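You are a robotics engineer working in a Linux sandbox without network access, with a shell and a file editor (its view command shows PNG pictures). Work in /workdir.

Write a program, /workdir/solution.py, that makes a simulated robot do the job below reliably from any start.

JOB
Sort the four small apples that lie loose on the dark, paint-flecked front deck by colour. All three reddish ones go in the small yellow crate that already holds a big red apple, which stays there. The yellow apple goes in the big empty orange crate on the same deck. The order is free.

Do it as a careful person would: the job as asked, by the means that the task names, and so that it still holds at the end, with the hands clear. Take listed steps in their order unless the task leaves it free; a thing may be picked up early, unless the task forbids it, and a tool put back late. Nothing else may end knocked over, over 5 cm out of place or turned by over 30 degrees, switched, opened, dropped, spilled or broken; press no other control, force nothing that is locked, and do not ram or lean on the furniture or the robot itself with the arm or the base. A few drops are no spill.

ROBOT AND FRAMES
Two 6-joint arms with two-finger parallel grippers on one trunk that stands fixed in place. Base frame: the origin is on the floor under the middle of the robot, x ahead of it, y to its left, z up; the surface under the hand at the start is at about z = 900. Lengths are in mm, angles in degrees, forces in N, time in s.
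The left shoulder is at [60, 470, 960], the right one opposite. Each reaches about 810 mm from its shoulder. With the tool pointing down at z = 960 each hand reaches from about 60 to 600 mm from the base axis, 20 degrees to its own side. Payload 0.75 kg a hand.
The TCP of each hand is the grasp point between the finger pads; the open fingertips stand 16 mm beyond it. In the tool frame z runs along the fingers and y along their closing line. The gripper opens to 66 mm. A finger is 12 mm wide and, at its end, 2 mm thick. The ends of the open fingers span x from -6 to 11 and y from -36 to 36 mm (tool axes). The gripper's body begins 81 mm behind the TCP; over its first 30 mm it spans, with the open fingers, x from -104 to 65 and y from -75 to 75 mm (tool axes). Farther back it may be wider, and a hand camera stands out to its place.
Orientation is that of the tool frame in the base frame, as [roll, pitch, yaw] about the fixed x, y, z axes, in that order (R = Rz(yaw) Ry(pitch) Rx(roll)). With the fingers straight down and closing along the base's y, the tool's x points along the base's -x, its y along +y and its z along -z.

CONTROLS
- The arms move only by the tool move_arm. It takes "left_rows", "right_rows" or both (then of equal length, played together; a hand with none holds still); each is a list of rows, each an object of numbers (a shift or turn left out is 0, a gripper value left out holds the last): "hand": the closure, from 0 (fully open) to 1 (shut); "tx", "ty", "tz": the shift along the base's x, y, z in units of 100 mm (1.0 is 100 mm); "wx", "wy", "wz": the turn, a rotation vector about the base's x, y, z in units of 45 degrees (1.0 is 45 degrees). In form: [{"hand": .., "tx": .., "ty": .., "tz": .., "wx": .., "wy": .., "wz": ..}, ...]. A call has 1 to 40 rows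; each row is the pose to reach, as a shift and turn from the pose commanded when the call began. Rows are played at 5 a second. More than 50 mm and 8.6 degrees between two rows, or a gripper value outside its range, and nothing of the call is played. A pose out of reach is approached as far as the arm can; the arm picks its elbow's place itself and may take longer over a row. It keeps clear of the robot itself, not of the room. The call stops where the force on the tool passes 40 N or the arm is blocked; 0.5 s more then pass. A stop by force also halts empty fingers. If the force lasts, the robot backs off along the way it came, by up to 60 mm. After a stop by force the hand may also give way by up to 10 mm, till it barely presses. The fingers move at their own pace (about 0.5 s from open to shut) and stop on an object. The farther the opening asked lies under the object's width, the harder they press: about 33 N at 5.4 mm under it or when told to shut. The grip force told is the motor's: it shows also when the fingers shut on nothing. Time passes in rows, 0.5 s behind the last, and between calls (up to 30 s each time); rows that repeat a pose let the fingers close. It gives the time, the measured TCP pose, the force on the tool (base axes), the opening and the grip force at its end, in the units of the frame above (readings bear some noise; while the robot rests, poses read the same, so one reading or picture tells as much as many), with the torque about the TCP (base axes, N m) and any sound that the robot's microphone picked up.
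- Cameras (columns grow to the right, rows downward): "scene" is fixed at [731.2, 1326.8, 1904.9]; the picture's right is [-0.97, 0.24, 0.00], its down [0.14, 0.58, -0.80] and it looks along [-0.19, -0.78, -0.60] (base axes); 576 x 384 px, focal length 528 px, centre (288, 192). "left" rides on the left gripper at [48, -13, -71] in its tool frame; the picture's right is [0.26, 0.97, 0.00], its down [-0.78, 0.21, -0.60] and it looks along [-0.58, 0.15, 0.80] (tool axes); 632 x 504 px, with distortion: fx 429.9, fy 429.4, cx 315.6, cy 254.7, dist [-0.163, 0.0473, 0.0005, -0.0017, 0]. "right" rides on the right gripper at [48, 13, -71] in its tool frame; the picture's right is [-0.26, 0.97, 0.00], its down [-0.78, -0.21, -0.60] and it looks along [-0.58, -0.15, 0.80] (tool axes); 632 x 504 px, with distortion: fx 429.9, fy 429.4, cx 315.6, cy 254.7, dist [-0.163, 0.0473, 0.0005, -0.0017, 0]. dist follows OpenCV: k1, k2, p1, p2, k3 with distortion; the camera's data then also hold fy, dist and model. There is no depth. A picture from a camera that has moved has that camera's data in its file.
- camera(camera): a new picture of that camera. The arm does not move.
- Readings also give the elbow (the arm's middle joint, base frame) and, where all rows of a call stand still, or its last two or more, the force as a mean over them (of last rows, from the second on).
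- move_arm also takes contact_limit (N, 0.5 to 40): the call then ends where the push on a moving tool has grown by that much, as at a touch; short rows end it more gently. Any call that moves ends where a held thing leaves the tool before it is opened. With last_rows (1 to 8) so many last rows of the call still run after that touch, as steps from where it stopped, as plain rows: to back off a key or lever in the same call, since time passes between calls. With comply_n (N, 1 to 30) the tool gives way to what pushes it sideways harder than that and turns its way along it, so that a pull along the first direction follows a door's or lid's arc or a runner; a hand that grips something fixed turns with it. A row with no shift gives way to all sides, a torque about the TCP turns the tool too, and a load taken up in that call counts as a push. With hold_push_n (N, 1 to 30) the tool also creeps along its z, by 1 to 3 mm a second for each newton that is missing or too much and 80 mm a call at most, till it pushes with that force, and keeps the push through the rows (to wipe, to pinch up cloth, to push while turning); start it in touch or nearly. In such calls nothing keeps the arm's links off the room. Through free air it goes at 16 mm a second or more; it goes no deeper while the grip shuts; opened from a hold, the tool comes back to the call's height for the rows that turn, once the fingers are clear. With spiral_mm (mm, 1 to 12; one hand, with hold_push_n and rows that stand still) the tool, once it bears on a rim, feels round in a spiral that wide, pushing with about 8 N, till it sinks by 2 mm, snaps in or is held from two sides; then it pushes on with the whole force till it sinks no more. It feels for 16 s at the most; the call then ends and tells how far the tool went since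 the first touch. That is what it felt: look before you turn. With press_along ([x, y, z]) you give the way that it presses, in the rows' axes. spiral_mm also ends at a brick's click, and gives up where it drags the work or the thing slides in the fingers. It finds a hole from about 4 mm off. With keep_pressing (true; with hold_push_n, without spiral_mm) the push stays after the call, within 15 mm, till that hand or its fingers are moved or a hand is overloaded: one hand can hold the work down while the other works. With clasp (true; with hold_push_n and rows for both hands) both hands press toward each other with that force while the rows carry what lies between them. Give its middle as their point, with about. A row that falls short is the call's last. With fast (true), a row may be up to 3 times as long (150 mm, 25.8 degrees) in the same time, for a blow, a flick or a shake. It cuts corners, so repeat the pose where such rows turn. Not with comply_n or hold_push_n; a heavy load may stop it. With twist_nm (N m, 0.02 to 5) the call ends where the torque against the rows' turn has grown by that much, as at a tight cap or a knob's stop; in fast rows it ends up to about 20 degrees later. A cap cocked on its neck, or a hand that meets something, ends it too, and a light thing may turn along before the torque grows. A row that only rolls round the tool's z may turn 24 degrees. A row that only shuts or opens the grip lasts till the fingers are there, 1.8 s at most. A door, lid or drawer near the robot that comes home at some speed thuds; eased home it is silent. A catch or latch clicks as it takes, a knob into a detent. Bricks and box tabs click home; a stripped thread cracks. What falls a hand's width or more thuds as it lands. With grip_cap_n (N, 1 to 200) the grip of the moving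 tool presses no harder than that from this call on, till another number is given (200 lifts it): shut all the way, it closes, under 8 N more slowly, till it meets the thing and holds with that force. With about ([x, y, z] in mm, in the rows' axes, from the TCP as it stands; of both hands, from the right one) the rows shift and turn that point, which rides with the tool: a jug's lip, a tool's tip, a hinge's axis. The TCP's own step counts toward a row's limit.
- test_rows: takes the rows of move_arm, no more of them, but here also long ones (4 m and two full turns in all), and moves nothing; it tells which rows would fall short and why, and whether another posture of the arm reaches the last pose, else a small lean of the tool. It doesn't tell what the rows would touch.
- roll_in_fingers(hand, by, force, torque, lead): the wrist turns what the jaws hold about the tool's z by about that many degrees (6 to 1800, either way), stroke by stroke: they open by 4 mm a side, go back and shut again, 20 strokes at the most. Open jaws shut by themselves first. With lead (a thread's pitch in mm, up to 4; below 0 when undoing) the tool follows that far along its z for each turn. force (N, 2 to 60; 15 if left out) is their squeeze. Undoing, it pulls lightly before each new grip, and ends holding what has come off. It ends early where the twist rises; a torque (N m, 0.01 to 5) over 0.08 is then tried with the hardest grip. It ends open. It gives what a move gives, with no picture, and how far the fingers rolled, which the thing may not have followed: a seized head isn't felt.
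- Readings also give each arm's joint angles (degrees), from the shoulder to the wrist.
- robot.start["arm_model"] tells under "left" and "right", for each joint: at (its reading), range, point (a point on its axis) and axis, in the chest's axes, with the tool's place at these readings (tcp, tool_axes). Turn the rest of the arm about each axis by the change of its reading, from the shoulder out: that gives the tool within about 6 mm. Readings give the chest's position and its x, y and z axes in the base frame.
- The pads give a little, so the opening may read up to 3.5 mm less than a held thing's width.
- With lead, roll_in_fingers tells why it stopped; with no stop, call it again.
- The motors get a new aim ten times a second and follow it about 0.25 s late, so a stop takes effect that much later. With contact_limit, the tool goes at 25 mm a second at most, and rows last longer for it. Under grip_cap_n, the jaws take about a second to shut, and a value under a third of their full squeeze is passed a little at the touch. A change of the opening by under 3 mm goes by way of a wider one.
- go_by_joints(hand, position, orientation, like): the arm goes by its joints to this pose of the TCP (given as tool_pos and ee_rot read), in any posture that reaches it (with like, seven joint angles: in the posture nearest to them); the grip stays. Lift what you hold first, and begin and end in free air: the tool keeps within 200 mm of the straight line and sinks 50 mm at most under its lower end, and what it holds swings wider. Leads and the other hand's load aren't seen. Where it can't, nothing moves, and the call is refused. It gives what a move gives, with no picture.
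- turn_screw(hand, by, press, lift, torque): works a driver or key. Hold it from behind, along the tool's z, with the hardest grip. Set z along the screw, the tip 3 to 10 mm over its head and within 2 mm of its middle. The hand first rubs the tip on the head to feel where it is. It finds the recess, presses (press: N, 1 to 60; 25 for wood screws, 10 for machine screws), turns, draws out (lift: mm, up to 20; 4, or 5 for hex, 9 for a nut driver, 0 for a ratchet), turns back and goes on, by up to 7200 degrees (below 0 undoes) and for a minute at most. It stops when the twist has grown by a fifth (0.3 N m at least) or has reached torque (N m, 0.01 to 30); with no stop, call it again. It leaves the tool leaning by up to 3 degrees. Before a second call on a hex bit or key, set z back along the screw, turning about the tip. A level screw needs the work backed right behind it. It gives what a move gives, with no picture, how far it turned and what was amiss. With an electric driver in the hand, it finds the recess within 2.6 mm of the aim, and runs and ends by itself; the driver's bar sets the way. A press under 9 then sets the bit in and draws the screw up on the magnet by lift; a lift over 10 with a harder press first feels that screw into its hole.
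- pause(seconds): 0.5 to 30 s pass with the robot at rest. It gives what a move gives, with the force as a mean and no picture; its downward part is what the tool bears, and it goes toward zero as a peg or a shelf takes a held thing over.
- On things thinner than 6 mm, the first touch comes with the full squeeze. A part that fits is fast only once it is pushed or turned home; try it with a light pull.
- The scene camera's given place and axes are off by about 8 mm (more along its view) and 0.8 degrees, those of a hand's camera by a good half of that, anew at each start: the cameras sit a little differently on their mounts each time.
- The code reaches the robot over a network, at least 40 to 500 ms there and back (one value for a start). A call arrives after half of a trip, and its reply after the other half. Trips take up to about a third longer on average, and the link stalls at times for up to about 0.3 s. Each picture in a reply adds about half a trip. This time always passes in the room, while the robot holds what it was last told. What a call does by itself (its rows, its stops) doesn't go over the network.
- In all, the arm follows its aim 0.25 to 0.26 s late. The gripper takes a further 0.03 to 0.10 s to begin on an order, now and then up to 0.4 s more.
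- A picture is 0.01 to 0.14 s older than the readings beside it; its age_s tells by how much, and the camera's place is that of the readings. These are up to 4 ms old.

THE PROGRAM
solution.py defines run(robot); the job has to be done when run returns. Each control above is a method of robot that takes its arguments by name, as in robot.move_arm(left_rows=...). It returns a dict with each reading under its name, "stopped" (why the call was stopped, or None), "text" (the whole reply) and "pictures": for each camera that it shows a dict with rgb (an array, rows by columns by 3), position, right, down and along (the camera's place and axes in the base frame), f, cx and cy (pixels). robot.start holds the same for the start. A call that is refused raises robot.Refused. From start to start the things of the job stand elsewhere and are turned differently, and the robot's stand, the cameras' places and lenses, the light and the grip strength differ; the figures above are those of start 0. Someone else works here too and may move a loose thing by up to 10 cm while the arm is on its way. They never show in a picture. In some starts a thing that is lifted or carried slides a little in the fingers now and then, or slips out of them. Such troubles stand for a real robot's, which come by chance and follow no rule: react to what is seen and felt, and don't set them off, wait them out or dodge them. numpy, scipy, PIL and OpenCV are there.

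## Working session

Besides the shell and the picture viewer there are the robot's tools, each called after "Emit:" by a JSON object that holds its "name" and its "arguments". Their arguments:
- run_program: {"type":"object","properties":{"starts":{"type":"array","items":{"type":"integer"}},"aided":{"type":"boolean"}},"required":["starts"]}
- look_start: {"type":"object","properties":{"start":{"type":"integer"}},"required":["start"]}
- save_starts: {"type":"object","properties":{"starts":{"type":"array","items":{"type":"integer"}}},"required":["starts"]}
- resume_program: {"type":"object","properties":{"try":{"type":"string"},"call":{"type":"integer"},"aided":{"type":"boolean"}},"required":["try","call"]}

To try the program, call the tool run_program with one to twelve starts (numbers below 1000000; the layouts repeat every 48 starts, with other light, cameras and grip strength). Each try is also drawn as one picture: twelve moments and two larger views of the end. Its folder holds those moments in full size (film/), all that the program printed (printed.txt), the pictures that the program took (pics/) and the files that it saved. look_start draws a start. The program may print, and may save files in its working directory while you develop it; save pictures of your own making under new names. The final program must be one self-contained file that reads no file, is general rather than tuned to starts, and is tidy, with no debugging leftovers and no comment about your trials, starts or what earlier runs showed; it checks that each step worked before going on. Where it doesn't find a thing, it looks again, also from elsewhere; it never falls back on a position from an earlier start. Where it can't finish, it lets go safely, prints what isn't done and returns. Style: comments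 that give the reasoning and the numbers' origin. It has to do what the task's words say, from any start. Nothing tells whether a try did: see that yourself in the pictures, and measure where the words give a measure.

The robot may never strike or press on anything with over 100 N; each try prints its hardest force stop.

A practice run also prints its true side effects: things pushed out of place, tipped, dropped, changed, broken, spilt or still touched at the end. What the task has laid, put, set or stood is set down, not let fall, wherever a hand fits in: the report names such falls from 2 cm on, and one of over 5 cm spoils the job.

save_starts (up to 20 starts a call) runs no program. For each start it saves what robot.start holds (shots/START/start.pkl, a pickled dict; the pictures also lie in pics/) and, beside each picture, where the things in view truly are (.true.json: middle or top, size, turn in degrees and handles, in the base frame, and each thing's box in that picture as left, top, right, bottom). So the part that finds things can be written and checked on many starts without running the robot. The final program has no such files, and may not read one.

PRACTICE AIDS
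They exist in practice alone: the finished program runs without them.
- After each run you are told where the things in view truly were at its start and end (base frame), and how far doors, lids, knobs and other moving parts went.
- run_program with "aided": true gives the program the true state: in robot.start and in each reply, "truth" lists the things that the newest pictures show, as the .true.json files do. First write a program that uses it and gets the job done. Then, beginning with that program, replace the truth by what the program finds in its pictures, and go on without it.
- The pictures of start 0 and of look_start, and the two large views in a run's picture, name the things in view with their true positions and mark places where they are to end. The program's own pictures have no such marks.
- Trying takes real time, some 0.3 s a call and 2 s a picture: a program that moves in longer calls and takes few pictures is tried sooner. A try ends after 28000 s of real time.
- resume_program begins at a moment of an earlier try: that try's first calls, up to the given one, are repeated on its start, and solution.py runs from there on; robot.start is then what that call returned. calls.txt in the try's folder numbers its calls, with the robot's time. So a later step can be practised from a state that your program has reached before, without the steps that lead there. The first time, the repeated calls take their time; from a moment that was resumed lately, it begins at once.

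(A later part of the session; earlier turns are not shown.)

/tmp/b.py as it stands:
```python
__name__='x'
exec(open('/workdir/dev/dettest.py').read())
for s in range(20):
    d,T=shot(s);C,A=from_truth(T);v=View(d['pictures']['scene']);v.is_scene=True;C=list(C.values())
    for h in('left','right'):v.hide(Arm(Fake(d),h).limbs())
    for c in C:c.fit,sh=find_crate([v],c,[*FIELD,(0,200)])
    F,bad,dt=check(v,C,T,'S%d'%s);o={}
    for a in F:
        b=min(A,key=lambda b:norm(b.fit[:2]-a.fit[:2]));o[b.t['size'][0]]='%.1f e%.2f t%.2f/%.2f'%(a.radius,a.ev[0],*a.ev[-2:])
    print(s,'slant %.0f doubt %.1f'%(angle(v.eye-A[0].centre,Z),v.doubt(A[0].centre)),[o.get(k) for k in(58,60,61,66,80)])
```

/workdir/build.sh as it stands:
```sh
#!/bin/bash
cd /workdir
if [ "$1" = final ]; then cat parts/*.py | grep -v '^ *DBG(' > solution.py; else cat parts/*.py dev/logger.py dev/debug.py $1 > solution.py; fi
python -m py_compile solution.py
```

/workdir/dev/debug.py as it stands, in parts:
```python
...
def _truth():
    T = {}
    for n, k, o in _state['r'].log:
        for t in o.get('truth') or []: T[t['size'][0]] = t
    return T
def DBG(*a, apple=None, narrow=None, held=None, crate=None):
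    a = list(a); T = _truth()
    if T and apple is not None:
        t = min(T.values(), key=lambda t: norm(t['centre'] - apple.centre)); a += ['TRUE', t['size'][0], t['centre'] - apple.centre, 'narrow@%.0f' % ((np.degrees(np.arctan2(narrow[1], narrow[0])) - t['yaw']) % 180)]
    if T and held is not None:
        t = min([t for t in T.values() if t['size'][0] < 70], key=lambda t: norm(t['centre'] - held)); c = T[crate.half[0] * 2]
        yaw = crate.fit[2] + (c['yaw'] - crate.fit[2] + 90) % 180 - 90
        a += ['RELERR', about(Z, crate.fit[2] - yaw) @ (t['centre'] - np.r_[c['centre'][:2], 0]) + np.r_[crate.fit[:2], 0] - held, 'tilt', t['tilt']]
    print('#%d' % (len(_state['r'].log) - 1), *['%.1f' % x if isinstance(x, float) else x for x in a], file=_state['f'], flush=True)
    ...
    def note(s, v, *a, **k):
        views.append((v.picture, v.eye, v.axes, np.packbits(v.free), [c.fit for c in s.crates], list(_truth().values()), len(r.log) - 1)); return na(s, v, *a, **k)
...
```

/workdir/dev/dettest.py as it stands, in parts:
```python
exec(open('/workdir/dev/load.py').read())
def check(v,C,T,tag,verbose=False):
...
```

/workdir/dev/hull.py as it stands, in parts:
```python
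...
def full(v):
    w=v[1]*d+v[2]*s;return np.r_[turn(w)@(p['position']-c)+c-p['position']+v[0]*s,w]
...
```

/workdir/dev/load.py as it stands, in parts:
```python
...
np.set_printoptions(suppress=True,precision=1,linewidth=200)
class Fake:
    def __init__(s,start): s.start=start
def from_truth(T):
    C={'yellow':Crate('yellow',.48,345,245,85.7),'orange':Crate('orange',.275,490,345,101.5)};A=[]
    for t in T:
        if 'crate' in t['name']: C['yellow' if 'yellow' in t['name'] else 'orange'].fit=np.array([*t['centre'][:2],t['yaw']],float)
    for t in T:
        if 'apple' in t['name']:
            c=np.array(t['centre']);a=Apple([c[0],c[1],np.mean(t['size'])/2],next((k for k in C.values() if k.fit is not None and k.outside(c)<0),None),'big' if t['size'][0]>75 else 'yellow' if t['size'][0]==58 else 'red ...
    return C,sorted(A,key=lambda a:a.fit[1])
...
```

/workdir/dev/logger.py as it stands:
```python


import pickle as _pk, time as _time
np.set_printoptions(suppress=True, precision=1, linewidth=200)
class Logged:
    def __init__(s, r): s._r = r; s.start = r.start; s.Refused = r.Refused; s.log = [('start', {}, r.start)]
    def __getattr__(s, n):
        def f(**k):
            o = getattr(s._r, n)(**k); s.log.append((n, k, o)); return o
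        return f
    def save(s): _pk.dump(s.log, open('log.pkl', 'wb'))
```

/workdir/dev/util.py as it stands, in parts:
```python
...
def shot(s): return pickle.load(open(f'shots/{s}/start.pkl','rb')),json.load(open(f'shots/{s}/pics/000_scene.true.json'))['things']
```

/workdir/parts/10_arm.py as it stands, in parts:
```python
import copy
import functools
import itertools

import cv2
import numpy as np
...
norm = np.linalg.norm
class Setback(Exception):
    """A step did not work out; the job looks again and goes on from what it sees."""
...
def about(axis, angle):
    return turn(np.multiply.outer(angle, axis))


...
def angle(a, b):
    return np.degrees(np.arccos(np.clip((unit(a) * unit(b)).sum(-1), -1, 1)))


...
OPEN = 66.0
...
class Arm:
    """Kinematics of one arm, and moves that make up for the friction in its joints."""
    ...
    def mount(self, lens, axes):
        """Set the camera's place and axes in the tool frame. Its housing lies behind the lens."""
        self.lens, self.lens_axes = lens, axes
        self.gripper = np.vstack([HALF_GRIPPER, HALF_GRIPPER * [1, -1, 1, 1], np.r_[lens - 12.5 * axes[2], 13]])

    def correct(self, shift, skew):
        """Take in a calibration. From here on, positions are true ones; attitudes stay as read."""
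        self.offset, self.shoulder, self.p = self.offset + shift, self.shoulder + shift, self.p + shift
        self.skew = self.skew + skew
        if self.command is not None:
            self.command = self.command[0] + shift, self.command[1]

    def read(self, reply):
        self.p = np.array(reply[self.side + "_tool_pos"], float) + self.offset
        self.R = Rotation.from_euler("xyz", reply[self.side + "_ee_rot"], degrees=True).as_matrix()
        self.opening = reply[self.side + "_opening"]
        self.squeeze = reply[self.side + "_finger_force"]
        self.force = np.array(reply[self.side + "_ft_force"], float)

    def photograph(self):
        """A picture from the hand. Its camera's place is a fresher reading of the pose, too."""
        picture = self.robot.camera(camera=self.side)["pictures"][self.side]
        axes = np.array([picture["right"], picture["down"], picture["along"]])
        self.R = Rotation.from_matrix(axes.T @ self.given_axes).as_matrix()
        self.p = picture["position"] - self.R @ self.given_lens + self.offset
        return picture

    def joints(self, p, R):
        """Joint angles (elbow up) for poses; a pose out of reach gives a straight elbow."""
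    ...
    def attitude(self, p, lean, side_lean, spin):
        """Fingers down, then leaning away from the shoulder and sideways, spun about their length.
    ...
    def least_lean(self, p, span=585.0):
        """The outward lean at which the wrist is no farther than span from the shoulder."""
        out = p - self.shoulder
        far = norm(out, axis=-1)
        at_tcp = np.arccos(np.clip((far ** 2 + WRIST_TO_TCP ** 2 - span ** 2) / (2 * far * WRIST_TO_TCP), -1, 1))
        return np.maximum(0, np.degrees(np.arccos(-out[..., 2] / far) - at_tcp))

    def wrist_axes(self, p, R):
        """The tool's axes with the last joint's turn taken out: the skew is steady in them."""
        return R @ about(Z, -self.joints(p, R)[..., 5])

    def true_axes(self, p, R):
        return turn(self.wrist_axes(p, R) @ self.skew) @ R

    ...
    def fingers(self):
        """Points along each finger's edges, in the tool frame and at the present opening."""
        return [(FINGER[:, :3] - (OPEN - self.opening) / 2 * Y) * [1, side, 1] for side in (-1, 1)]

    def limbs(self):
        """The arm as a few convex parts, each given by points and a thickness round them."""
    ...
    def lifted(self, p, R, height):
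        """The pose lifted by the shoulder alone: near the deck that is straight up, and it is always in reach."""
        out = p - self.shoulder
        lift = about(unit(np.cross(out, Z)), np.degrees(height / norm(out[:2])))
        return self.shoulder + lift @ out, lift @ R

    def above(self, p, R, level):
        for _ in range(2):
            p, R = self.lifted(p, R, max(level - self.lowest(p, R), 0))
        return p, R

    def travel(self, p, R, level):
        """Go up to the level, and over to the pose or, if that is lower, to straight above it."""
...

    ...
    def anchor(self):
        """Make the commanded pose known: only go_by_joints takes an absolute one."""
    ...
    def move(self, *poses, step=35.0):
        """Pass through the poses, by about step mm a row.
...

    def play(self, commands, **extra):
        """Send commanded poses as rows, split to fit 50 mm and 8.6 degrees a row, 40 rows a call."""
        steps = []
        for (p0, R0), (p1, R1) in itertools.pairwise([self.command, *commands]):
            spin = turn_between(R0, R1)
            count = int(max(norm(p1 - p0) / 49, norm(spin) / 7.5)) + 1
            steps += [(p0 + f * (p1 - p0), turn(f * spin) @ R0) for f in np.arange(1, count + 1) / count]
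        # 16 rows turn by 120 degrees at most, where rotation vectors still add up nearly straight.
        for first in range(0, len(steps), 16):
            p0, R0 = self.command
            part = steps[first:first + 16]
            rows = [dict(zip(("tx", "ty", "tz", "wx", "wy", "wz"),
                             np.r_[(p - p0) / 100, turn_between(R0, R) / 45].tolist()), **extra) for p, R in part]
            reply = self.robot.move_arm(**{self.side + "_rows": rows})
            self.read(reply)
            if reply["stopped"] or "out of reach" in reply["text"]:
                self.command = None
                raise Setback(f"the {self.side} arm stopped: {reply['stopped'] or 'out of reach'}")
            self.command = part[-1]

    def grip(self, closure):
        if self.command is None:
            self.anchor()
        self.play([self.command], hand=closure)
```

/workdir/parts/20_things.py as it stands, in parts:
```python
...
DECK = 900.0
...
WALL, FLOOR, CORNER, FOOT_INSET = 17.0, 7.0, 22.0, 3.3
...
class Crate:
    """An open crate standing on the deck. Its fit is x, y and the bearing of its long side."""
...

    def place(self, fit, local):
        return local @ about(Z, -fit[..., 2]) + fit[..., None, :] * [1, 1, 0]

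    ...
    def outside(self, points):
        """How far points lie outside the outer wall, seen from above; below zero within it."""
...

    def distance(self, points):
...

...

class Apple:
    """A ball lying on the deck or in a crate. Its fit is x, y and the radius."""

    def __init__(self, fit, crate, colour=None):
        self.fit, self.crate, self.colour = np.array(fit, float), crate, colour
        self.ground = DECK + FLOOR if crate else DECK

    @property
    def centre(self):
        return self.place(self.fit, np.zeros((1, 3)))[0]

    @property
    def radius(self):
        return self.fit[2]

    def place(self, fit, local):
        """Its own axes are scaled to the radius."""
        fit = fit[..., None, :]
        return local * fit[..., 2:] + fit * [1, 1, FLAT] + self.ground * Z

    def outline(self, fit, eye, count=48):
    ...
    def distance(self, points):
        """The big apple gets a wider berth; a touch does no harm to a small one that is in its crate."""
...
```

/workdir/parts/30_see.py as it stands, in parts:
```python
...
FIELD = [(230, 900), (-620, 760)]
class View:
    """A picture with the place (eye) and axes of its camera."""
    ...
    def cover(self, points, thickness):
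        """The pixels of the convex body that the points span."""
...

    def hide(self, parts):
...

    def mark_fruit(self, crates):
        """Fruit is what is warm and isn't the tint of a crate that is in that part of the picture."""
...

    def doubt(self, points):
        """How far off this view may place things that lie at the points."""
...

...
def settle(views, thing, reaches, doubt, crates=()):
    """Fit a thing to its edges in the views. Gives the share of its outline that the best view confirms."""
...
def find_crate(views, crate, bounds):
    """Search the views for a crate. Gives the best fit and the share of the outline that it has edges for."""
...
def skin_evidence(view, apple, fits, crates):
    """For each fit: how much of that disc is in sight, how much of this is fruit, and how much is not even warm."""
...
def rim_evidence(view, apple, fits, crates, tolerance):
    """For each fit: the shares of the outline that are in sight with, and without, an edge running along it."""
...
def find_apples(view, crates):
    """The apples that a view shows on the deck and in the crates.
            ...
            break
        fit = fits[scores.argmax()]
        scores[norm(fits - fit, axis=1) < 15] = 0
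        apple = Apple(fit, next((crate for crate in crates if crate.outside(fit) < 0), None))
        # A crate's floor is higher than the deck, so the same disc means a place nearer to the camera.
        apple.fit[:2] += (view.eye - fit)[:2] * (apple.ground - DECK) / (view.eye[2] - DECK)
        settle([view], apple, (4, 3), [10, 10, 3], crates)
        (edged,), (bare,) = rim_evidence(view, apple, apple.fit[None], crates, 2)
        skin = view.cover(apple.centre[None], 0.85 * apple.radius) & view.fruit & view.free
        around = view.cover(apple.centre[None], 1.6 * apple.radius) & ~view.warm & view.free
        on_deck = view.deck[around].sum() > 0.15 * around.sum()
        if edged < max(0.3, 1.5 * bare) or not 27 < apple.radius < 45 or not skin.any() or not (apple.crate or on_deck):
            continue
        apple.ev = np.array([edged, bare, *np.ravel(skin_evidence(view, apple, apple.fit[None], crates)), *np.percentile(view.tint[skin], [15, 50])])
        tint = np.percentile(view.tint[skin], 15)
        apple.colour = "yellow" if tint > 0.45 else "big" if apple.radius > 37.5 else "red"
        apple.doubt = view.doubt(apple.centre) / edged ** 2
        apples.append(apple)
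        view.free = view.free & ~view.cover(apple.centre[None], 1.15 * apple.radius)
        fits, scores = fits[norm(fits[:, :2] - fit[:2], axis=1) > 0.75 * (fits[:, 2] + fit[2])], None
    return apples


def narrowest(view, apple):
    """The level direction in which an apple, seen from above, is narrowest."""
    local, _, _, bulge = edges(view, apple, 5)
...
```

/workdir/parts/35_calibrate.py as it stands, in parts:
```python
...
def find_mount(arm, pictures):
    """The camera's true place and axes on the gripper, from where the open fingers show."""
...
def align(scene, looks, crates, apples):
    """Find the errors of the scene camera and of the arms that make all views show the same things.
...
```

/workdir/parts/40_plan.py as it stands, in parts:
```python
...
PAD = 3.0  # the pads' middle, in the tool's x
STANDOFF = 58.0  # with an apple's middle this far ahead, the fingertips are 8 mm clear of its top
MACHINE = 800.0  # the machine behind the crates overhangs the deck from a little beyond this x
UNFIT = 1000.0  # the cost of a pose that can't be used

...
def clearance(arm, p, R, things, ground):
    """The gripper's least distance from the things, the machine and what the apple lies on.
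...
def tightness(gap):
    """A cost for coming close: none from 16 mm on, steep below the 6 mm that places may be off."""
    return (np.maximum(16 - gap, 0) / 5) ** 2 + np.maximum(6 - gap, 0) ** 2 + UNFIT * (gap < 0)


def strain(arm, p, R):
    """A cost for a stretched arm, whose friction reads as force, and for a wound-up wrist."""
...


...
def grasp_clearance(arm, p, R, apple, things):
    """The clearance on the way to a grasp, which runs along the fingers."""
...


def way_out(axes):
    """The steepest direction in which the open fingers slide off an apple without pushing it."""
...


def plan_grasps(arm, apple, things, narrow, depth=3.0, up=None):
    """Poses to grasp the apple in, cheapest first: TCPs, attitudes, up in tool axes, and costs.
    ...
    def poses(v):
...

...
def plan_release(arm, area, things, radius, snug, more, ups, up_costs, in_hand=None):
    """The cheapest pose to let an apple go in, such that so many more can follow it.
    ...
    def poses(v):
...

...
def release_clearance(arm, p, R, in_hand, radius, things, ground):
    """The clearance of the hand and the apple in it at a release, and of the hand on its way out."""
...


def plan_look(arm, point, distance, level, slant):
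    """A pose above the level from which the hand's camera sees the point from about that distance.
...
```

```bash
cd /workdir && python - <<'EOF'
s=open('parts/30_see.py').read()
old=s[s.index("        skin = view.cover(apple.centre[None], 0.85"):s.index("        apples.append(apple)")]
new='''        skin = view.cover(apple.centre[None], 0.85 * apple.radius) & view.fruit & view.free
        around = view.cover(apple.centre[None], 1.6 * apple.radius) & ~view.warm & view.free
        on_deck = view.deck[around].sum() > 0.15 * around.sum()
        if edged < max(0.35, 1.5 * bare) or not 27 < apple.radius < 45 or not skin.any() or not (apple.crate or on_deck):
            continue
        # Green over red is about 0.85 on the yellow apple and under 0.65 on the reddish ones. The big
        # one is told by its radius (41 against 33 mm) and its deeper red (tint 0.15 against 0.3).
        if np.median(view.rgb[skin, 1] / view.rgb[skin, 0]) > 0.72:
            apple.colour = "yellow"
        else:
            apple.colour = "big" if (apple.radius - 37) / 4 > (np.median(view.tint[skin]) - 0.21) / 0.06 else "red"
        apple.doubt = view.doubt(apple.centre) / edged ** 2
        # From close by, an apple with high shoulders looks larger than a wider one without.
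        if edged > 0.65 and norm(apple.centre - view.eye) > 270:
            apple.radii.append(apple.radius)
        DBG(note=apple, ev=np.array([edged, bare, *np.ravel(skin_evidence(view, apple, apple.fit[None], crates)), np.median(view.rgb[skin, 1] / view.rgb[skin, 0]), np.median(view.tint[skin])]))
'''
s=s.replace(old,new)
open('parts/30_see.py','w').write(s)

s=open('parts/20_things.py').read()
s=s.replace('''        self.ground = DECK + FLOOR if crate else DECK
''','''        self.ground = DECK + FLOOR if crate else DECK
        self.doubt = 10.0  # how far off its place may be
        self.radii = []  # its radius in each view that showed it whole and from afar
        self.tries = 0  # how often a hand has set out for it
''')
s=s.replace('''    def place(self, fit, local):
        """Its own axes''','''    @property
    def girth(self):
        return np.median(self.radii or [self.radius])

    def place(self, fit, local):
        """Its own axes''')
open('parts/20_things.py','w').write(s)

s=open('parts/40_plan.py').read()
s=s.replace("UNFIT * (gap < 0)","UNFIT * (gap < -4)")
open('parts/40_plan.py','w').write(s)

s=open('parts/10_arm.py').read()
s=s.replace('''    def play(self, commands''','''    def touch_down(self, *poses, step):
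        """A move that may end in a touch: being stopped just short of its end is as good as arriving."""
        try:
            self.move(*poses, step=step)
        except Setback:
            if norm(self.p - poses[-1][0]) > 10:
                raise

    def play(self, commands''')
s=s.replace('''    def grip(self, closure):
        if self.command is None:
            self.anchor()
        self.play([self.command], hand=closure)
''','''    def grip(self, opening):
        if self.command is None:
            self.anchor()
        self.play([self.command], hand=1 - opening / OPEN)
''')
open('parts/10_arm.py','w').write(s)
EOF
cat > parts/50_job.py <<'EOF'


# ---------------------------------------------------------------------------------------------
# The job
# ---------------------------------------------------------------------------------------------

COUNTS = {"red": 3, "yellow": 1, "big": 1}
SNUG = 32.6  # from this girth on, an apple may go between the open fingers only where it is narrowest
WIDE, JAMMED, EMPTY = 61.5, 65.2, 25.0  # openings on such an apple, on one that jams, and on none


class Job:
    """Keeps a map of the crates and apples, and sorts by it."""

    def __init__(self, robot):
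        self.robot = robot
        self.setbacks = (Setback, robot.Refused)
        self.arms = [Arm(robot, "left"), Arm(robot, "right")]
        small, big = Crate("yellow", 0.48, 345, 245, 85.7), Crate("orange", 0.275, 490, 345, 101.5)
        self.crates = [small, big]
        self.home = {"red": small, "big": small, "yellow": big}
        self.apples = []
        self.deck = []  # places that are known to be on the deck
        self.mirages = []  # places where the scene camera showed an apple and a closer look none
        self.scene = View(robot.start["pictures"]["scene"])

    # Getting about

    def nearest_arm(self, point):
        return min(self.arms, key=lambda arm: norm(arm.shoulder[:2] - point[:2]))

    def level(self, *points):
        """The height that clears all that a hand passes over between the points."""
        way = np.linspace(points[0], points[-1], 12)
        rims = [crate.rim for crate in self.crates if crate.fit is None or crate.outside(way).min() < 170]
        return max([DECK + 70] + rims) + 20

    def go(self, arm, p, R):
        """Go to the pose or to above it. One arm works at a time."""
        for other in self.arms:
            if other is not arm:
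                self.park(other)
        arm.travel(p, R, self.level(arm.p, p))

    def park(self, arm):
        """In front of its own shoulder and high up, a hand is clear of the other arm and of the deck."""
        p = arm.shoulder + [230, 0, 220]
        if norm(arm.p - p) > 40:
            arm.travel(p, arm.attitude(p, 0.0, 0.0, arm.joints(arm.p, arm.R)[5]), self.level(arm.p, p))

    # Looking

    def scene_view(self):
        view = View(self.robot.camera(camera="scene")["pictures"]["scene"], self.scene.eye, self.scene.axes)
        for arm in self.arms:
            view.hide(arm.limbs() + [(arm.p[None], 48)] * arm.loaded)
        return view

    def hand_view(self, arm, picture=None, pose=None):
        picture = picture or arm.photograph()
        p, R = pose or (arm.p, arm.R)
        axes = arm.true_axes(p, R)
        view = View(picture, p + axes @ arm.lens, arm.lens_axes @ axes.T)
        view.wobble = 0.018
        view.hide([(p + finger @ axes.T, 3) for finger in arm.fingers()] + [(p[None], 42)] * arm.loaded)
        return view

    def look_at(self, arm, point, distance=280, slant=20):
        self.go(arm, *plan_look(arm, point, distance, self.level(point), slant))
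        view = self.hand_view(arm)
        return view, self.observe(view)

    def viewpoints(self):
        """Places to look at in a search: the crates, then the deck by about a picture's width."""
        points = [crate.place(crate.fit, np.array([[share * crate.half[0], 0, DECK + 30]]))[0]
                  for crate in self.crates if crate.fit is not None for share in (0, -0.5, 0.5)]
        return points + [np.array([x, y, DECK + 30]) for y in (-350, -170, 10, 190, 370, 550) for x in (390, 620)]

    def find_crates(self):
        for crate in self.crates:
            fit, share = find_crate([self.scene], crate, [*FIELD, (0, 200)])
            points = self.viewpoints()
            while share < 0.35:
                if not points:
                    raise Setback(f"the {crate.colour} crate is nowhere to be seen")
                point = points.pop(int(np.argmin([norm(p[:2] - fit[:2]) for p in points])))
                arm = self.nearest_arm(point)
                self.go(arm, *plan_look(arm, point, 380, self.level(point) + 50, 45))
                fit, share = find_crate([self.hand_view(arm)], crate, [*FIELD, (0, 200)])
            crate.fit = fit

    def calibrate(self):
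        """Each hand takes three looks at its part of the work, and all views are brought to agree."""
        for arm in self.arms:
            self.scene.hide(arm.limbs())
        self.find_crates()
        self.note_apples(self.scene)
        shots = {}
        for arm, crate in zip(self.arms[::-1], sorted(self.crates, key=lambda crate: crate.fit[1])):
            middle = np.r_[crate.fit[:2], DECK + 50]
            loose = np.median([a.centre for a in self.astray() if self.home[a.colour] is crate] or [middle - 150 * X], 0)
            shots[arm] = []
            for point, slant in ((loose, 60), (middle, 60), (0.7 * middle + 0.3 * loose, 15)):
                self.go(arm, *plan_look(arm, point, 300, self.level(point), slant))
                shots[arm].append((arm.photograph(), arm.p, arm.R))
            arm.mount(*find_mount(arm, [self.robot.start["pictures"][arm.side]] + [shot[0] for shot in shots[arm]]))
        looks = {arm: [(self.hand_view(arm, picture, (p, R)), p, arm.wrist_axes(p, R)) for picture, p, R in shots[arm]]
                 for arm in shots}
        self.scene, errors = align(self.scene, looks, self.crates, self.apples)
        DBG('calib', errors.ravel(), [c.fit for c in self.crates], crates=self.crates)
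        for arm, error in zip(shots, errors):
            arm.correct(error[:3], error[3:])
            for picture, p, R in shots[arm]:
                self.note_apples(self.hand_view(arm, picture, (p + error[:3], R)))
        self.deck = [crate.fit[:2] for crate in self.crates]

    def observe(self, *views):
        """Bring the map up to date. Gives the apples that the last view shows."""
        for crate in self.crates:
            share = settle(views, crate, (6, 3), [1, 1, 0.3])
            if share < 0.7:
                fit, better = find_crate(views, crate, crate.fit[:, None] + np.outer([130, 130, 45], [-1, 1]))
                if better > max(share + 0.12, 0.3):
                    DBG('crate moved', crate.colour, fit - crate.fit, share * 100, better * 100)
                    self.shift_crate(crate, fit)
        return [self.note_apples(view) for view in views][-1]

    def shift_crate(self, crate, fit):
        """A crate that was moved has taken its apples along."""
        for apple in self.apples:
            if apple.crate is crate:
                local = (apple.fit - crate.fit) * [1, 1, 0] @ about(Z, crate.fit[2])
                apple.fit, apple.doubt = np.r_[crate.place(fit, local[None])[0, :2], apple.radius], 15.0
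        crate.fit = fit

    def note_apples(self, view):
        """Take in the apples that a view shows, and forget those whose place it shows to be empty."""
        found = find_apples(view, self.crates)
        old, new = list(self.apples), []
        for apple in found:
            same = min(old, key=lambda other: norm(other.centre - apple.centre), default=None)
            if same and norm(same.centre - apple.centre) < 40:
                old.remove(same)
                apple.radii, apple.tries = same.radii + apple.radii, same.tries
                same.radii = apple.radii
                surer = same.doubt < apple.doubt and norm(same.centre - apple.centre) < 2 * apple.doubt
                new.append(same if surer else apple)
            elif view.wobble > self.scene.wobble or all(norm(apple.centre - place) > 10 for place in self.mirages):
                new.append(apple)
        for apple in old:
            in_sight, fruit, cold = np.ravel(skin_evidence(view, apple, apple.fit[None], self.crates))
            if in_sight < 0.5 or fruit > 0.2 and cold < 0.5:
                new.append(apple)
        # One too many of a colour: those astray will get a close look, a doubtful one at home is dropped.
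        new.sort(key=lambda apple: apple.doubt * (apple.crate is self.home[apple.colour]))
        self.apples = [apple for number, apple in enumerate(new)
                       if sum(other.colour == apple.colour for other in new[:number]) < COUNTS[apple.colour]
                       or apple.crate is not self.home[apple.colour] or apple.doubt < 8]
        return found

    def search(self):
        """Look about with the hands till one of the missing apples turns up."""
        missing = len(self.missing())
        for point in self.viewpoints():
            with contextlib.suppress(*self.setbacks):
                self.look_at(self.nearest_arm(point), point, 320, 40)
            if len(self.missing()) < missing:
                return

    def things(self, but=None):
        return self.crates + [apple for apple in self.apples if apple is not but]

    def astray(self):
        return [a for a in self.apples if a.colour != "big" and a.crate is not self.home[a.colour]]

    def missing(self):
        return list((Counter(COUNTS) - Counter(apple.colour for apple in self.apples)).elements())

    def known_at(self, place, within):
        """The small apple that the map has at about this place."""
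        near = [a for a in self.astray() if norm(a.centre - place) < within]
        if not near:
            raise Setback("the apple isn't where it was")
        return min(near, key=lambda apple: norm(apple.centre - place))

    # Handling

    def inspect(self, arm, apple):
        """Look at an apple from straight above. Gives it as seen from there, and that view."""
        view, found = self.look_at(arm, apple.centre, 190, 4)
        if not any(norm(other.centre - apple.centre) < 40 for other in found) and apple.tries > 1:
            self.apples = [other for other in self.apples if other is not apple]
        if all(norm(other.centre - apple.centre) > 40 for other in self.apples):
            self.mirages.append(apple.centre)
        seen = self.known_at(apple.centre, 40)
        if seen.colour != apple.colour or not any(norm(other.centre - seen.centre) < 15 for other in found):
            raise Setback("a closer look doesn't show the same apple")
        return seen, view

    def transfer(self, apple):
        """Take an apple to its crate or, where no hand reaches both, to the deck between the arms."""
        crate = self.home[apple.colour]
        arms = sorted(self.arms, key=lambda arm: arm is not self.nearest_arm(crate.fit))
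        arms = [arm for arm in arms if norm(apple.centre - arm.shoulder) < REACH]
        apple.tries += 1
        if not arms:
            raise Setback(f"no hand reaches the {apple.colour} apple")
        arm = arms[-1] if apple.tries % 3 == 0 else arms[0]
        apple, view = self.inspect(arm, apple)

        more = sum(other.colour == apple.colour for other in self.astray()) - 1
        snug = apple.girth > SNUG - (not more)
        narrow = narrowest(view, apple) if snug else None
        things = self.things(but=apple)
        _, _, ups, costs = plan_grasps(arm, apple, things, narrow)
        # A tight grasp waits for a second try, since taking its neighbours may make room.
        if costs[0] >= (45 if apple.tries == 1 else UNFIT):
            raise Setback(f"the {arm.side} hand has no room to grasp the {apple.colour} apple")
        goal = crate if arm is self.nearest_arm(crate.fit) else self.halfway(apple)
        release, in_hand, cost = plan_release(arm, goal.floor(), things, apple.girth, snug, more, ups, costs)
        if cost >= UNFIT:
            raise Setback(f"the {arm.side} hand has no room to set the {apple.colour} apple down")
        p, R, _, costs = plan_grasps(arm, apple, things, narrow, in_hand[2], arm.true_axes(*release)[2])
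        DBG('plan', arm.side, apple.colour, apple.fit, apple.girth, 'snug', snug, 'slant', angle(view.eye - apple.centre, Z), 'cost', cost, costs[0], 'q', arm.joints(p[0], R[0]).round(), apple=apple, narrow=narrowest(view, apple))
        apple = self.pick(arm, apple, R[0], in_hand)
        self.carry(arm, apple, goal, more)

    def halfway(self, apple):
        """A free patch of deck near both arms. The deck is convex, so it lies all between places on it."""
        self.deck.append(apple.fit[:2])
        shares = np.random.default_rng(0).dirichlet(np.full(len(self.deck), 0.5), 3000)
        points = np.c_[shares @ self.deck, np.full(len(shares), DECK + 30)]
        room = np.min([crate.outside(points) for crate in self.crates]
                      + [other.distance(points) for other in self.apples if other is not apple], axis=0)
        far = np.max([norm(points - arm.shoulder, axis=1) for arm in self.arms], axis=0)
        return Patch(points[np.argmax(np.minimum(room, 90) - 0.3 * far)])

    def pick(self, arm, apple, R, in_hand):
        """Close in along the fingers, aiming anew from each picture, and grip. Gives the apple as last seen."""
        axes = arm.true_axes(apple.centre, R)

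        def short_by(ahead):
            return apple.centre - axes @ [PAD, 0, ahead], R

        room = grasp_clearance(arm, *short_by(in_hand[2]), apple, self.things())
        self.go(arm, *short_by(STANDOFF + 25))
        self.observe(self.scene_view(), self.hand_view(arm))
        apple = self.known_at(apple.centre, 15)
        if grasp_clearance(arm, *short_by(in_hand[2]), apple, self.things()) < min(room - 8, 0):
            raise Setback("something has come into the way of the grasp")
        for ahead in (STANDOFF, 36):
            arm.move(short_by(ahead), step=12)
            view = self.hand_view(arm)
            view.mark_fruit(self.crates)
            settle([view], apple, (10, 5, 3), [10, 10, 3], self.crates)
            (edged,), (bare,) = rim_evidence(view, apple, apple.fit[None], self.crates, 2.5)
            DBG('  seen', (apple.centre - arm.p) @ arm.true_axes(arm.p, arm.R), apple.radius, edged * 100, bare * 100, 'room', room)
            if edged < max(0.35, 1.5 * bare):
                apple.doubt = 20.0
                raise Setback("the apple isn't in front of the fingers")
        try:
            arm.touch_down(short_by(28), short_by(in_hand[2]), step=7)
            arm.grip(0)
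            DBG('  grip', arm.opening, arm.squeeze, (apple.centre - arm.p) @ axes, arm.force)
            if not 45 < arm.opening < JAMMED:
                apple.radii = [SNUG + 1] * 20 if arm.opening > WIDE else apple.radii
                raise Setback(f"the fingers don't hold the apple well: they are {arm.opening:.1f} mm apart")
        except self.setbacks:
            apple.doubt = 20.0
            self.let_go(arm, self.things(but=apple), apple.ground)
            raise
        arm.loaded = True
        self.apples.remove(apple)
        self.deck.append(apple.fit[:2])
        DBG(arm.photograph() and '')
        return apple

    def carry(self, arm, apple, goal, more):
        """Put the held apple down at the goal or, if that keeps failing, back where it lay."""
        axes = arm.true_axes(arm.p, arm.R)
        in_hand = (apple.centre - arm.p) @ axes * [1, 0, 1]  # the fingers have centred it between them
        snug = arm.opening > WIDE
        for place in [goal] * 4 + [apple.crate or Patch(apple.centre)] * 3:
            try:
                self.lower(arm, apple, place, snug, more, axes[2], in_hand)
                break
            except self.setbacks as setback:
                print(setback)
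                DBG('SETBACK', setback, arm.p, arm.force, arm.opening)
                arm.grip(0)
                if arm.opening < EMPTY:
                    self.look_for_fallen(arm, apple)
                    raise Setback(f"the {apple.colour} apple slipped out of the fingers") from setback
        spot = arm.p + arm.true_axes(arm.p, arm.R) @ in_hand
        laid = Apple([*spot[:2], apple.girth], place if place in self.crates else None, apple.colour)
        laid.radii, laid.tries = apple.radii, apple.tries
        things = self.things()
        self.apples.append(laid)
        self.let_go(arm, things, laid.ground)
        self.look_at(arm, spot if laid.crate is None else (spot + np.r_[place.fit[:2], spot[2]]) / 2)

    def lower(self, arm, apple, place, snug, more, up, in_hand):
        """Carry the apple over the place, see that it is still free, and lower the apple onto it."""
        pose, _, cost = plan_release(arm, place.floor(), self.things(), apple.girth, snug, more, up[None], 0, in_hand)
        if cost >= UNFIT:
            raise Setback(f"the {arm.side} hand has no room to set the {apple.colour} apple down")
        spot = pose[0] + arm.true_axes(*pose) @ in_hand

        def room():
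            return release_clearance(arm, *pose, in_hand, apple.girth, self.things(), DECK)

        planned = room()
        arm.move(arm.lifted(arm.p, arm.R, 30), step=10)
        self.go(arm, *pose)
        self.observe(self.scene_view(), self.hand_view(arm))
        DBG('  put', cost, 'gap', planned, room(), 'spot', spot, 'tip', angle(arm.true_axes(*pose)[2], up), 'lean', angle(arm.true_axes(*pose)[2], -Z), 'q', arm.joints(*pose).round(), arm.opening)
        if room() < min(planned - 4, 5) or any((c.outside(spot) < 0) != (c is place) for c in self.crates):
            raise Setback("the place for the apple isn't as it was")
        arm.move(arm.lifted(*pose, 20), step=15)
        arm.touch_down(arm.lifted(*pose, -1), step=5)
        DBG('  down', arm.photograph() and '', arm.p - pose[0], arm.force, arm.opening, held=arm.p + arm.true_axes(arm.p, arm.R) @ in_hand, crate=self.home[apple.colour])
        if arm.opening < EMPTY:
            raise Setback("the fingers are empty")

    def let_go(self, arm, things, ground):
        """Open and slide the fingers off the apple; one that jams between them is twisted loose."""
        down, width = (arm.p, arm.R), arm.opening
        for twist in (0, 25, 45, 65):
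            if twist:
                arm.grip(0)
                arm.touch_down(arm.lifted(*down, -3), step=6)
            arm.grip(OPEN)
            arm.loaded = False
            if twist:
                turned = max((down[1] @ about(Z, way * twist) for way in (1.0, -1.0)),
                             key=lambda R: clearance(arm, down[0], R, things, ground) - strain(arm, down[0], R))
                arm.move(arm.lifted(down[0], turned, -7), step=3)
            out = 40 * way_out(arm.true_axes(arm.p, arm.R))
            p, R = arm.lifted(arm.p, arm.R, out[2])
            arm.move((p + out * [1, 1, 0], R), step=8)
            if width < WIDE:
                return
            # Only an apple that has come along keeps the fingers from closing this little.
            arm.grip(WIDE - 4)
            DBG('  loose?', arm.opening, arm.squeeze)
            if arm.opening < WIDE - 1:
                arm.grip(OPEN)
                return
        raise Setback("the apple is jammed between the fingers")

    def look_for_fallen(self, arm, apple):
        below = np.r_[arm.p[:2], DECK + 30]
        arm.loaded = False
        arm.move(arm.above(arm.p, arm.R, self.level(arm.p)))
        arm.grip(OPEN)
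        self.robot.pause(seconds=3)  # it may still be rolling
        self.look_at(arm, below)
        crate = np.r_[self.home[apple.colour].fit[:2], DECK + 30]
        self.look_at(self.nearest_arm(crate), crate)

    # The whole job

    def next_apple(self):
        """The yellow one first, so that the arms change over once; the widest last, when the deck is clear."""
        self.observe(self.scene_view())
        DBG('map', *[f"{a.colour[0]}{'' if a.crate is None else '@' + a.crate.colour[0]}{a.fit.round()}±{a.doubt:.0f}" for a in self.apples])
        return min((apple for apple in self.astray() if apple.tries < 6), default=None,
                   key=lambda apple: (apple.tries, apple.colour != "yellow", apple.girth))

    def run(self):
        searches = 3
        for _ in range(30):
            try:
                if not self.deck:
                    self.calibrate()
                apple = self.next_apple()
                if apple is None:
                    # With the hands out of the way, the scene camera checks once more.
                    for arm in self.arms:
                        self.park(arm)
                    apple = self.next_apple()
                if searches and ("big" in self.missing() or self.missing() and apple is None):
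                    searches -= 1
                    self.search()
                elif apple:
                    self.transfer(apple)
                else:
                    break
            except self.setbacks as setback:
                print(setback)
                DBG('SETBACK', setback, [(a.p, a.force) for a in self.arms])
        for arm in self.arms:
            with contextlib.suppress(*self.setbacks):
                self.park(arm)
        undone = ([f"a {a.colour} apple isn't in the {self.home[a.colour].colour} crate" for a in self.astray()]
                  + [f"a {colour} apple wasn't found" for colour in self.missing()])
        print("Not done: " + "; ".join(undone) + "." if undone else "All four apples are sorted.")


def run(robot):
    Job(robot).run()
EOF
python - <<'EOF'
s=open('/workdir/parts/10_arm.py').read()
s=s.replace('import copy\n','import contextlib\nimport copy\n').replace('import itertools\n','import itertools\nfrom collections import Counter\n')
open('/workdir/parts/10_arm.py','w').write(s)
s=open('/workdir/parts/20_things.py').read()
s=s.replace('''class Apple:''','''class Patch:
    """A small part of the deck to set an apple down on."""

    def __init__(self, middle):
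        self.middle = middle

    def floor(self):
        return [(-10, 10)] * 2, lambda v: np.c_[v + self.middle[:2], np.full(len(v), DECK)]


class Apple:''')
open('/workdir/parts/20_things.py','w').write(s)
s=open('/workdir/parts/40_plan.py').read()
s=s.replace('''UNFIT = 1000.0''','''REACH = 755.0  # how far from the shoulder a hand can grasp on the deck, leaning by 60 degrees
UNFIT = 1000.0''')
open('/workdir/parts/40_plan.py','w').write(s)
s=open('/workdir/parts/50_job.py').read()
s=s.replace('''        goal = crate if arm is self.nearest_arm(crate.fit) else self.halfway(apple)
''','''        goal, more = (crate, more) if arm is self.nearest_arm(crate.fit) else (self.halfway(apple), 0)
''').replace("self.lower(arm, apple, place, snug, more, axes[2], in_hand)","self.lower(arm, apple, place, snug, more * (place is goal), axes[2], in_hand)")
open('/workdir/parts/50_job.py','w').write(s)
s=open('/workdir/dev/debug.py').read()
s=s.replace('''def DBG(*a, apple=None, narrow=None, held=None, crate=None):
    a = list(a); T = _truth()
''','''def DBG(*a, apple=None, narrow=None, held=None, crate=None, note=None, ev=None, crates=None):
    if note is not None: note.ev = ev; return
    if a == ('',): return
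    a = list(a); T = _truth()
    if T and crates: a += ['TRUE'] + [np.r_[T[c.half[0] * 2]['centre'][:2] - c.fit[:2], (T[c.half[0] * 2]['yaw'] - c.fit[2] + 90) % 180 - 90] for c in crates if c.half[0] * 2 in T]
''')
open('/workdir/dev/debug.py','w').write(s)
s=open('/workdir/dev/load.py').read()
s=s.replace("class Fake:","def DBG(*a,note=None,ev=None,**k):\n    if note is not None:note.ev=ev\nclass Fake:\n    Refused=KeyError")
open('/workdir/dev/load.py','w').write(s)
EOF
sed -i 's/t%.2f\/%.2f/g%.2f t%.2f/' /tmp/b.py; ./build.sh; python /tmp/b.py | sed 's/e[01]\.[0-9]* //g'
cat > /tmp/c.py <<'EOF'
exec(open('/workdir/dev/load.py').read())
for s in range(20):
    d,T=shot(s);C,A=from_truth(T);L,R=[Arm(Fake(d),h) for h in('left','right')]
    print(s,[(a.colour[0],int(norm(a.centre-(L if a.colour=='yellow' else R).shoulder))) for a in A],[c.fit for c in C.values()])
print([ (r,R.least_lean(R.shoulder+[r,0,-30.])) for r in (700,730,755,770)])
EOF
python /tmp/c.py
```

```text
0 slant 59 doubt 10.8 ['30.5 g0.86 t0.58', '31.1 g0.51 t0.35', '31.7 g0.51 t0.35', '34.5 g0.56 t0.42', '41.6 g0.29 t0.15']
1 slant 31 doubt 3.3 ['29.9 g0.79 t0.55', '31.1 g0.50 t0.32', '32.3 g0.54 t0.34', '33.8 g0.54 t0.41', '39.2 g0.35 t0.15']
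2 slant 61 doubt 8.5 ['29.8 g0.83 t0.55', '31.6 g0.45 t0.27', '32.3 g0.51 t0.35', '34.7 g0.60 t0.44', '42.1 g0.30 t0.15']
3 slant 17 doubt 2.9 ['30.9 g0.87 t0.58', '31.5 g0.57 t0.34', '32.4 g0.61 t0.37', '34.3 g0.60 t0.44', '41.3 g0.36 t0.14']
4 slant 46 doubt 7.7 ['29.6 g0.83 t0.57', '31.1 g0.42 t0.25', '31.2 g0.53 t0.35', '33.3 g0.53 t0.36', '41.1 g0.30 t0.13']
5 slant 38 doubt 5.1 ['29.6 g0.76 t0.51', '31.1 g0.52 t0.33', '31.7 g0.54 t0.35', '33.0 g0.55 t0.39', '41.3 g0.35 t0.15']
6 slant 36 doubt 3.3 ['30.6 g0.84 t0.58', '31.8 g0.48 t0.29', '32.2 g0.57 t0.36', '34.3 g0.48 t0.33', '40.1 g0.35 t0.14']
7 slant 52 doubt 6.6 ['30.2 g0.83 t0.57', '31.9 g0.44 t0.26', '32.5 g0.49 t0.31', '33.5 g0.45 t0.31', '42.3 g0.31 t0.16']
8 slant 31 doubt 3.2 ['29.2 g0.75 t0.52', '30.8 g0.52 t0.34', '31.4 g0.52 t0.33', '33.3 g0.55 t0.41', '39.5 g0.35 t0.15']
9 slant 39 doubt 5.6 ['30.0 g0.86 t0.59', '31.4 g0.44 t0.24', '31.4 g0.53 t0.32', '33.8 g0.45 t0.31', '40.1 g0.39 t0.16']
10 slant 23 doubt 2.9 ['30.5 g0.83 t0.57', '31.5 g0.45 t0.25', '32.5 g0.59 t0.38', '34.2 g0.45 t0.32', '39.6 g0.37 t0.15']
11 slant 39 doubt 4.9 ['30.0 g0.76 t0.51', '31.6 g0.46 t0.25', '32.0 g0.53 t0.34', '34.1 g0.57 t0.43', '41.4 g0.35 t0.15']
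12 slant 35 doubt 3.2 ['29.9 g0.88 t0.59', '30.9 g0.55 t0.35', '31.6 g0.56 t0.35', '33.7 g0.44 t0.30', '39.7 g0.35 t0.14']
13 slant 54 doubt 9.2 ['29.2 g0.87 t0.60', '31.3 g0.43 t0.24', '31.6 g0.52 t0.34', '32.7 g0.50 t0.35', '41.3 g0.30 t0.13']
14 slant 46 doubt 6.4 ['30.2 g0.85 t0.58', '31.4 g0.50 t0.30', '32.1 g0.52 t0.33', '33.1 g0.54 t0.37', '41.6 g0.32 t0.15']
15 slant 36 doubt 4.1 ['30.2 g0.74 t0.50', '31.3 g0.43 t0.23', '31.3 g0.54 t0.35', '33.6 g0.55 t0.41', '39.2 g0.37 t0.15']
16 slant 53 doubt 9.4 ['29.5 g0.87 t0.59', '31.1 g0.46 t0.27', '31.7 g0.49 t0.29', '31.7 g0.57 t0.41', '41.1 g0.32 t0.17']
17 slant 18 doubt 3.4 ['30.5 g0.88 t0.60', '31.3 g0.57 t0.35', '32.3 g0.59 t0.36', '34.1 g0.53 t0.38', '40.4 g0.34 t0.13']
18 slant 43 doubt 3.7 ['30.1 g0.81 t0.56', '31.3 g0.43 t0.27', '32.7 g0.56 t0.37', '34.1 g0.46 t0.33', '39.2 g0.35 t0.14']
19 slant 29 doubt 3.6 ['29.4 g0.87 t0.60', '30.8 g0.48 t0.27', '31.5 g0.60 t0.39', '33.3 g0.60 t0.45', '38.4 g0.36 t0.14']
0 [('b', 703), ('r', 474), ('r', 530), ('r', 586), ('y', 627)] [array([ 685., -170.,   90.]), array([557., 407., -53.])]
1 [('r', 473), ('b', 746), ('r', 560), ('r', 591), ('y', 629)] [array([ 729., -170.,   90.]), array([ 646.,  463., -179.])]
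2 [('r', 387), ('b', 632), ('r', 471), ('r', 533), ('y', 551)] [array([ 610., -170.,   90.]), array([635., 339., 173.])]
3 [('r', 441), ('b', 680), ('r', 486), ('r', 564), ('y', 573)] [array([ 661., -170.,   90.]), array([624., 315.,   3.])]
4 [('b', 665), ('r', 418), ('r', 465), ('r', 489), ('y', 628)] [array([ 722., -198.,   55.]), array([663., 356.,  71.])]
5 [('r', 344), ('b', 543), ('r', 403), ('r', 474), ('y', 597)] [array([ 646., -222.,   28.]), array([622., 347., 136.])]
6 [('r', 440), ('b', 695), ('r', 450), ('r', 530), ('y', 679)] [array([ 729., -227.,   71.]), array([480., 249., -10.])]
7 [('r', 392), ('b', 626), ('r', 468), ('r', 526), ('y', 568)] [array([ 600., -161.,   90.]), array([612., 305., -10.])]
8 [('r', 411), ('b', 640), ('r', 435), ('r', 487), ('y', 640)] [array([ 633., -220.,   90.]), array([ 571.,  394., -158.])]
9 [('r', 440), ('b', 630), ('r', 500), ('r', 586), ('y', 487)] [array([683., -96.,  33.]), array([ 624.,  473., -100.])]
10 [('b', 664), ('r', 430), ('r', 484), ('r', 537), ('y', 594)] [array([ 644., -174.,   90.]), array([602., 374., -72.])]
11 [('r', 449), ('b', 726), ('r', 532), ('r', 611), ('y', 565)] [array([ 692., -120.,   90.]), array([664., 383.,   0.])]
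12 [('b', 642), ('r', 410), ('r', 424), ('r', 488), ('y', 584)] [array([ 672., -281.,   77.]), array([472., 365., 172.])]
13 [('r', 430), ('b', 651), ('r', 502), ('r', 572), ('y', 508)] [array([ 675., -106.,   56.]), array([634., 393., 169.])]
14 [('r', 406), ('b', 671), ('r', 489), ('r', 532), ('y', 609)] [array([ 651., -170.,   90.]), array([537., 405., -20.])]
15 [('r', 514), ('b', 743), ('r', 545), ('r', 631), ('y', 571)] [array([ 710., -120.,   90.]), array([518., 360.,   2.])]
16 [('r', 369), ('b', 621), ('r', 422), ('r', 478), ('y', 660)] [array([ 623., -270.,   90.]), array([585., 398.,  -2.])]
17 [('r', 377), ('b', 631), ('r', 447), ('r', 492), ('y', 566)] [array([ 624., -153.,   80.]), array([ 501.,  366., -163.])]
18 [('r', 385), ('b', 632), ('r', 444), ('r', 556), ('y', 526)] [array([ 600., -143.,   90.]), array([626., 320., 174.])]
19 [('r', 402), ('b', 643), ('r', 507), ('r', 595), ('y', 440)] [array([634., -20.,  49.]), array([518., 483., 170.])]
[(700, np.float64(39.90732292395424)), (730, np.float64(50.12998535706651)), (755, np.float64(60.594241541675785)), (770, np.float64(69.02875894208461))]
```

```bash
cd /workdir && sed -i 's/view.rgb\[skin, 0\]) > 0.72/view.rgb[skin, 0]) > 0.68/; s/Green over red is about 0.85 on the yellow apple and under 0.65 on the reddish ones/Green over red is over 0.74 on the yellow apple and under 0.62 on the reddish ones/' parts/30_see.py && ./build.sh
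```

```text
(no output)
```

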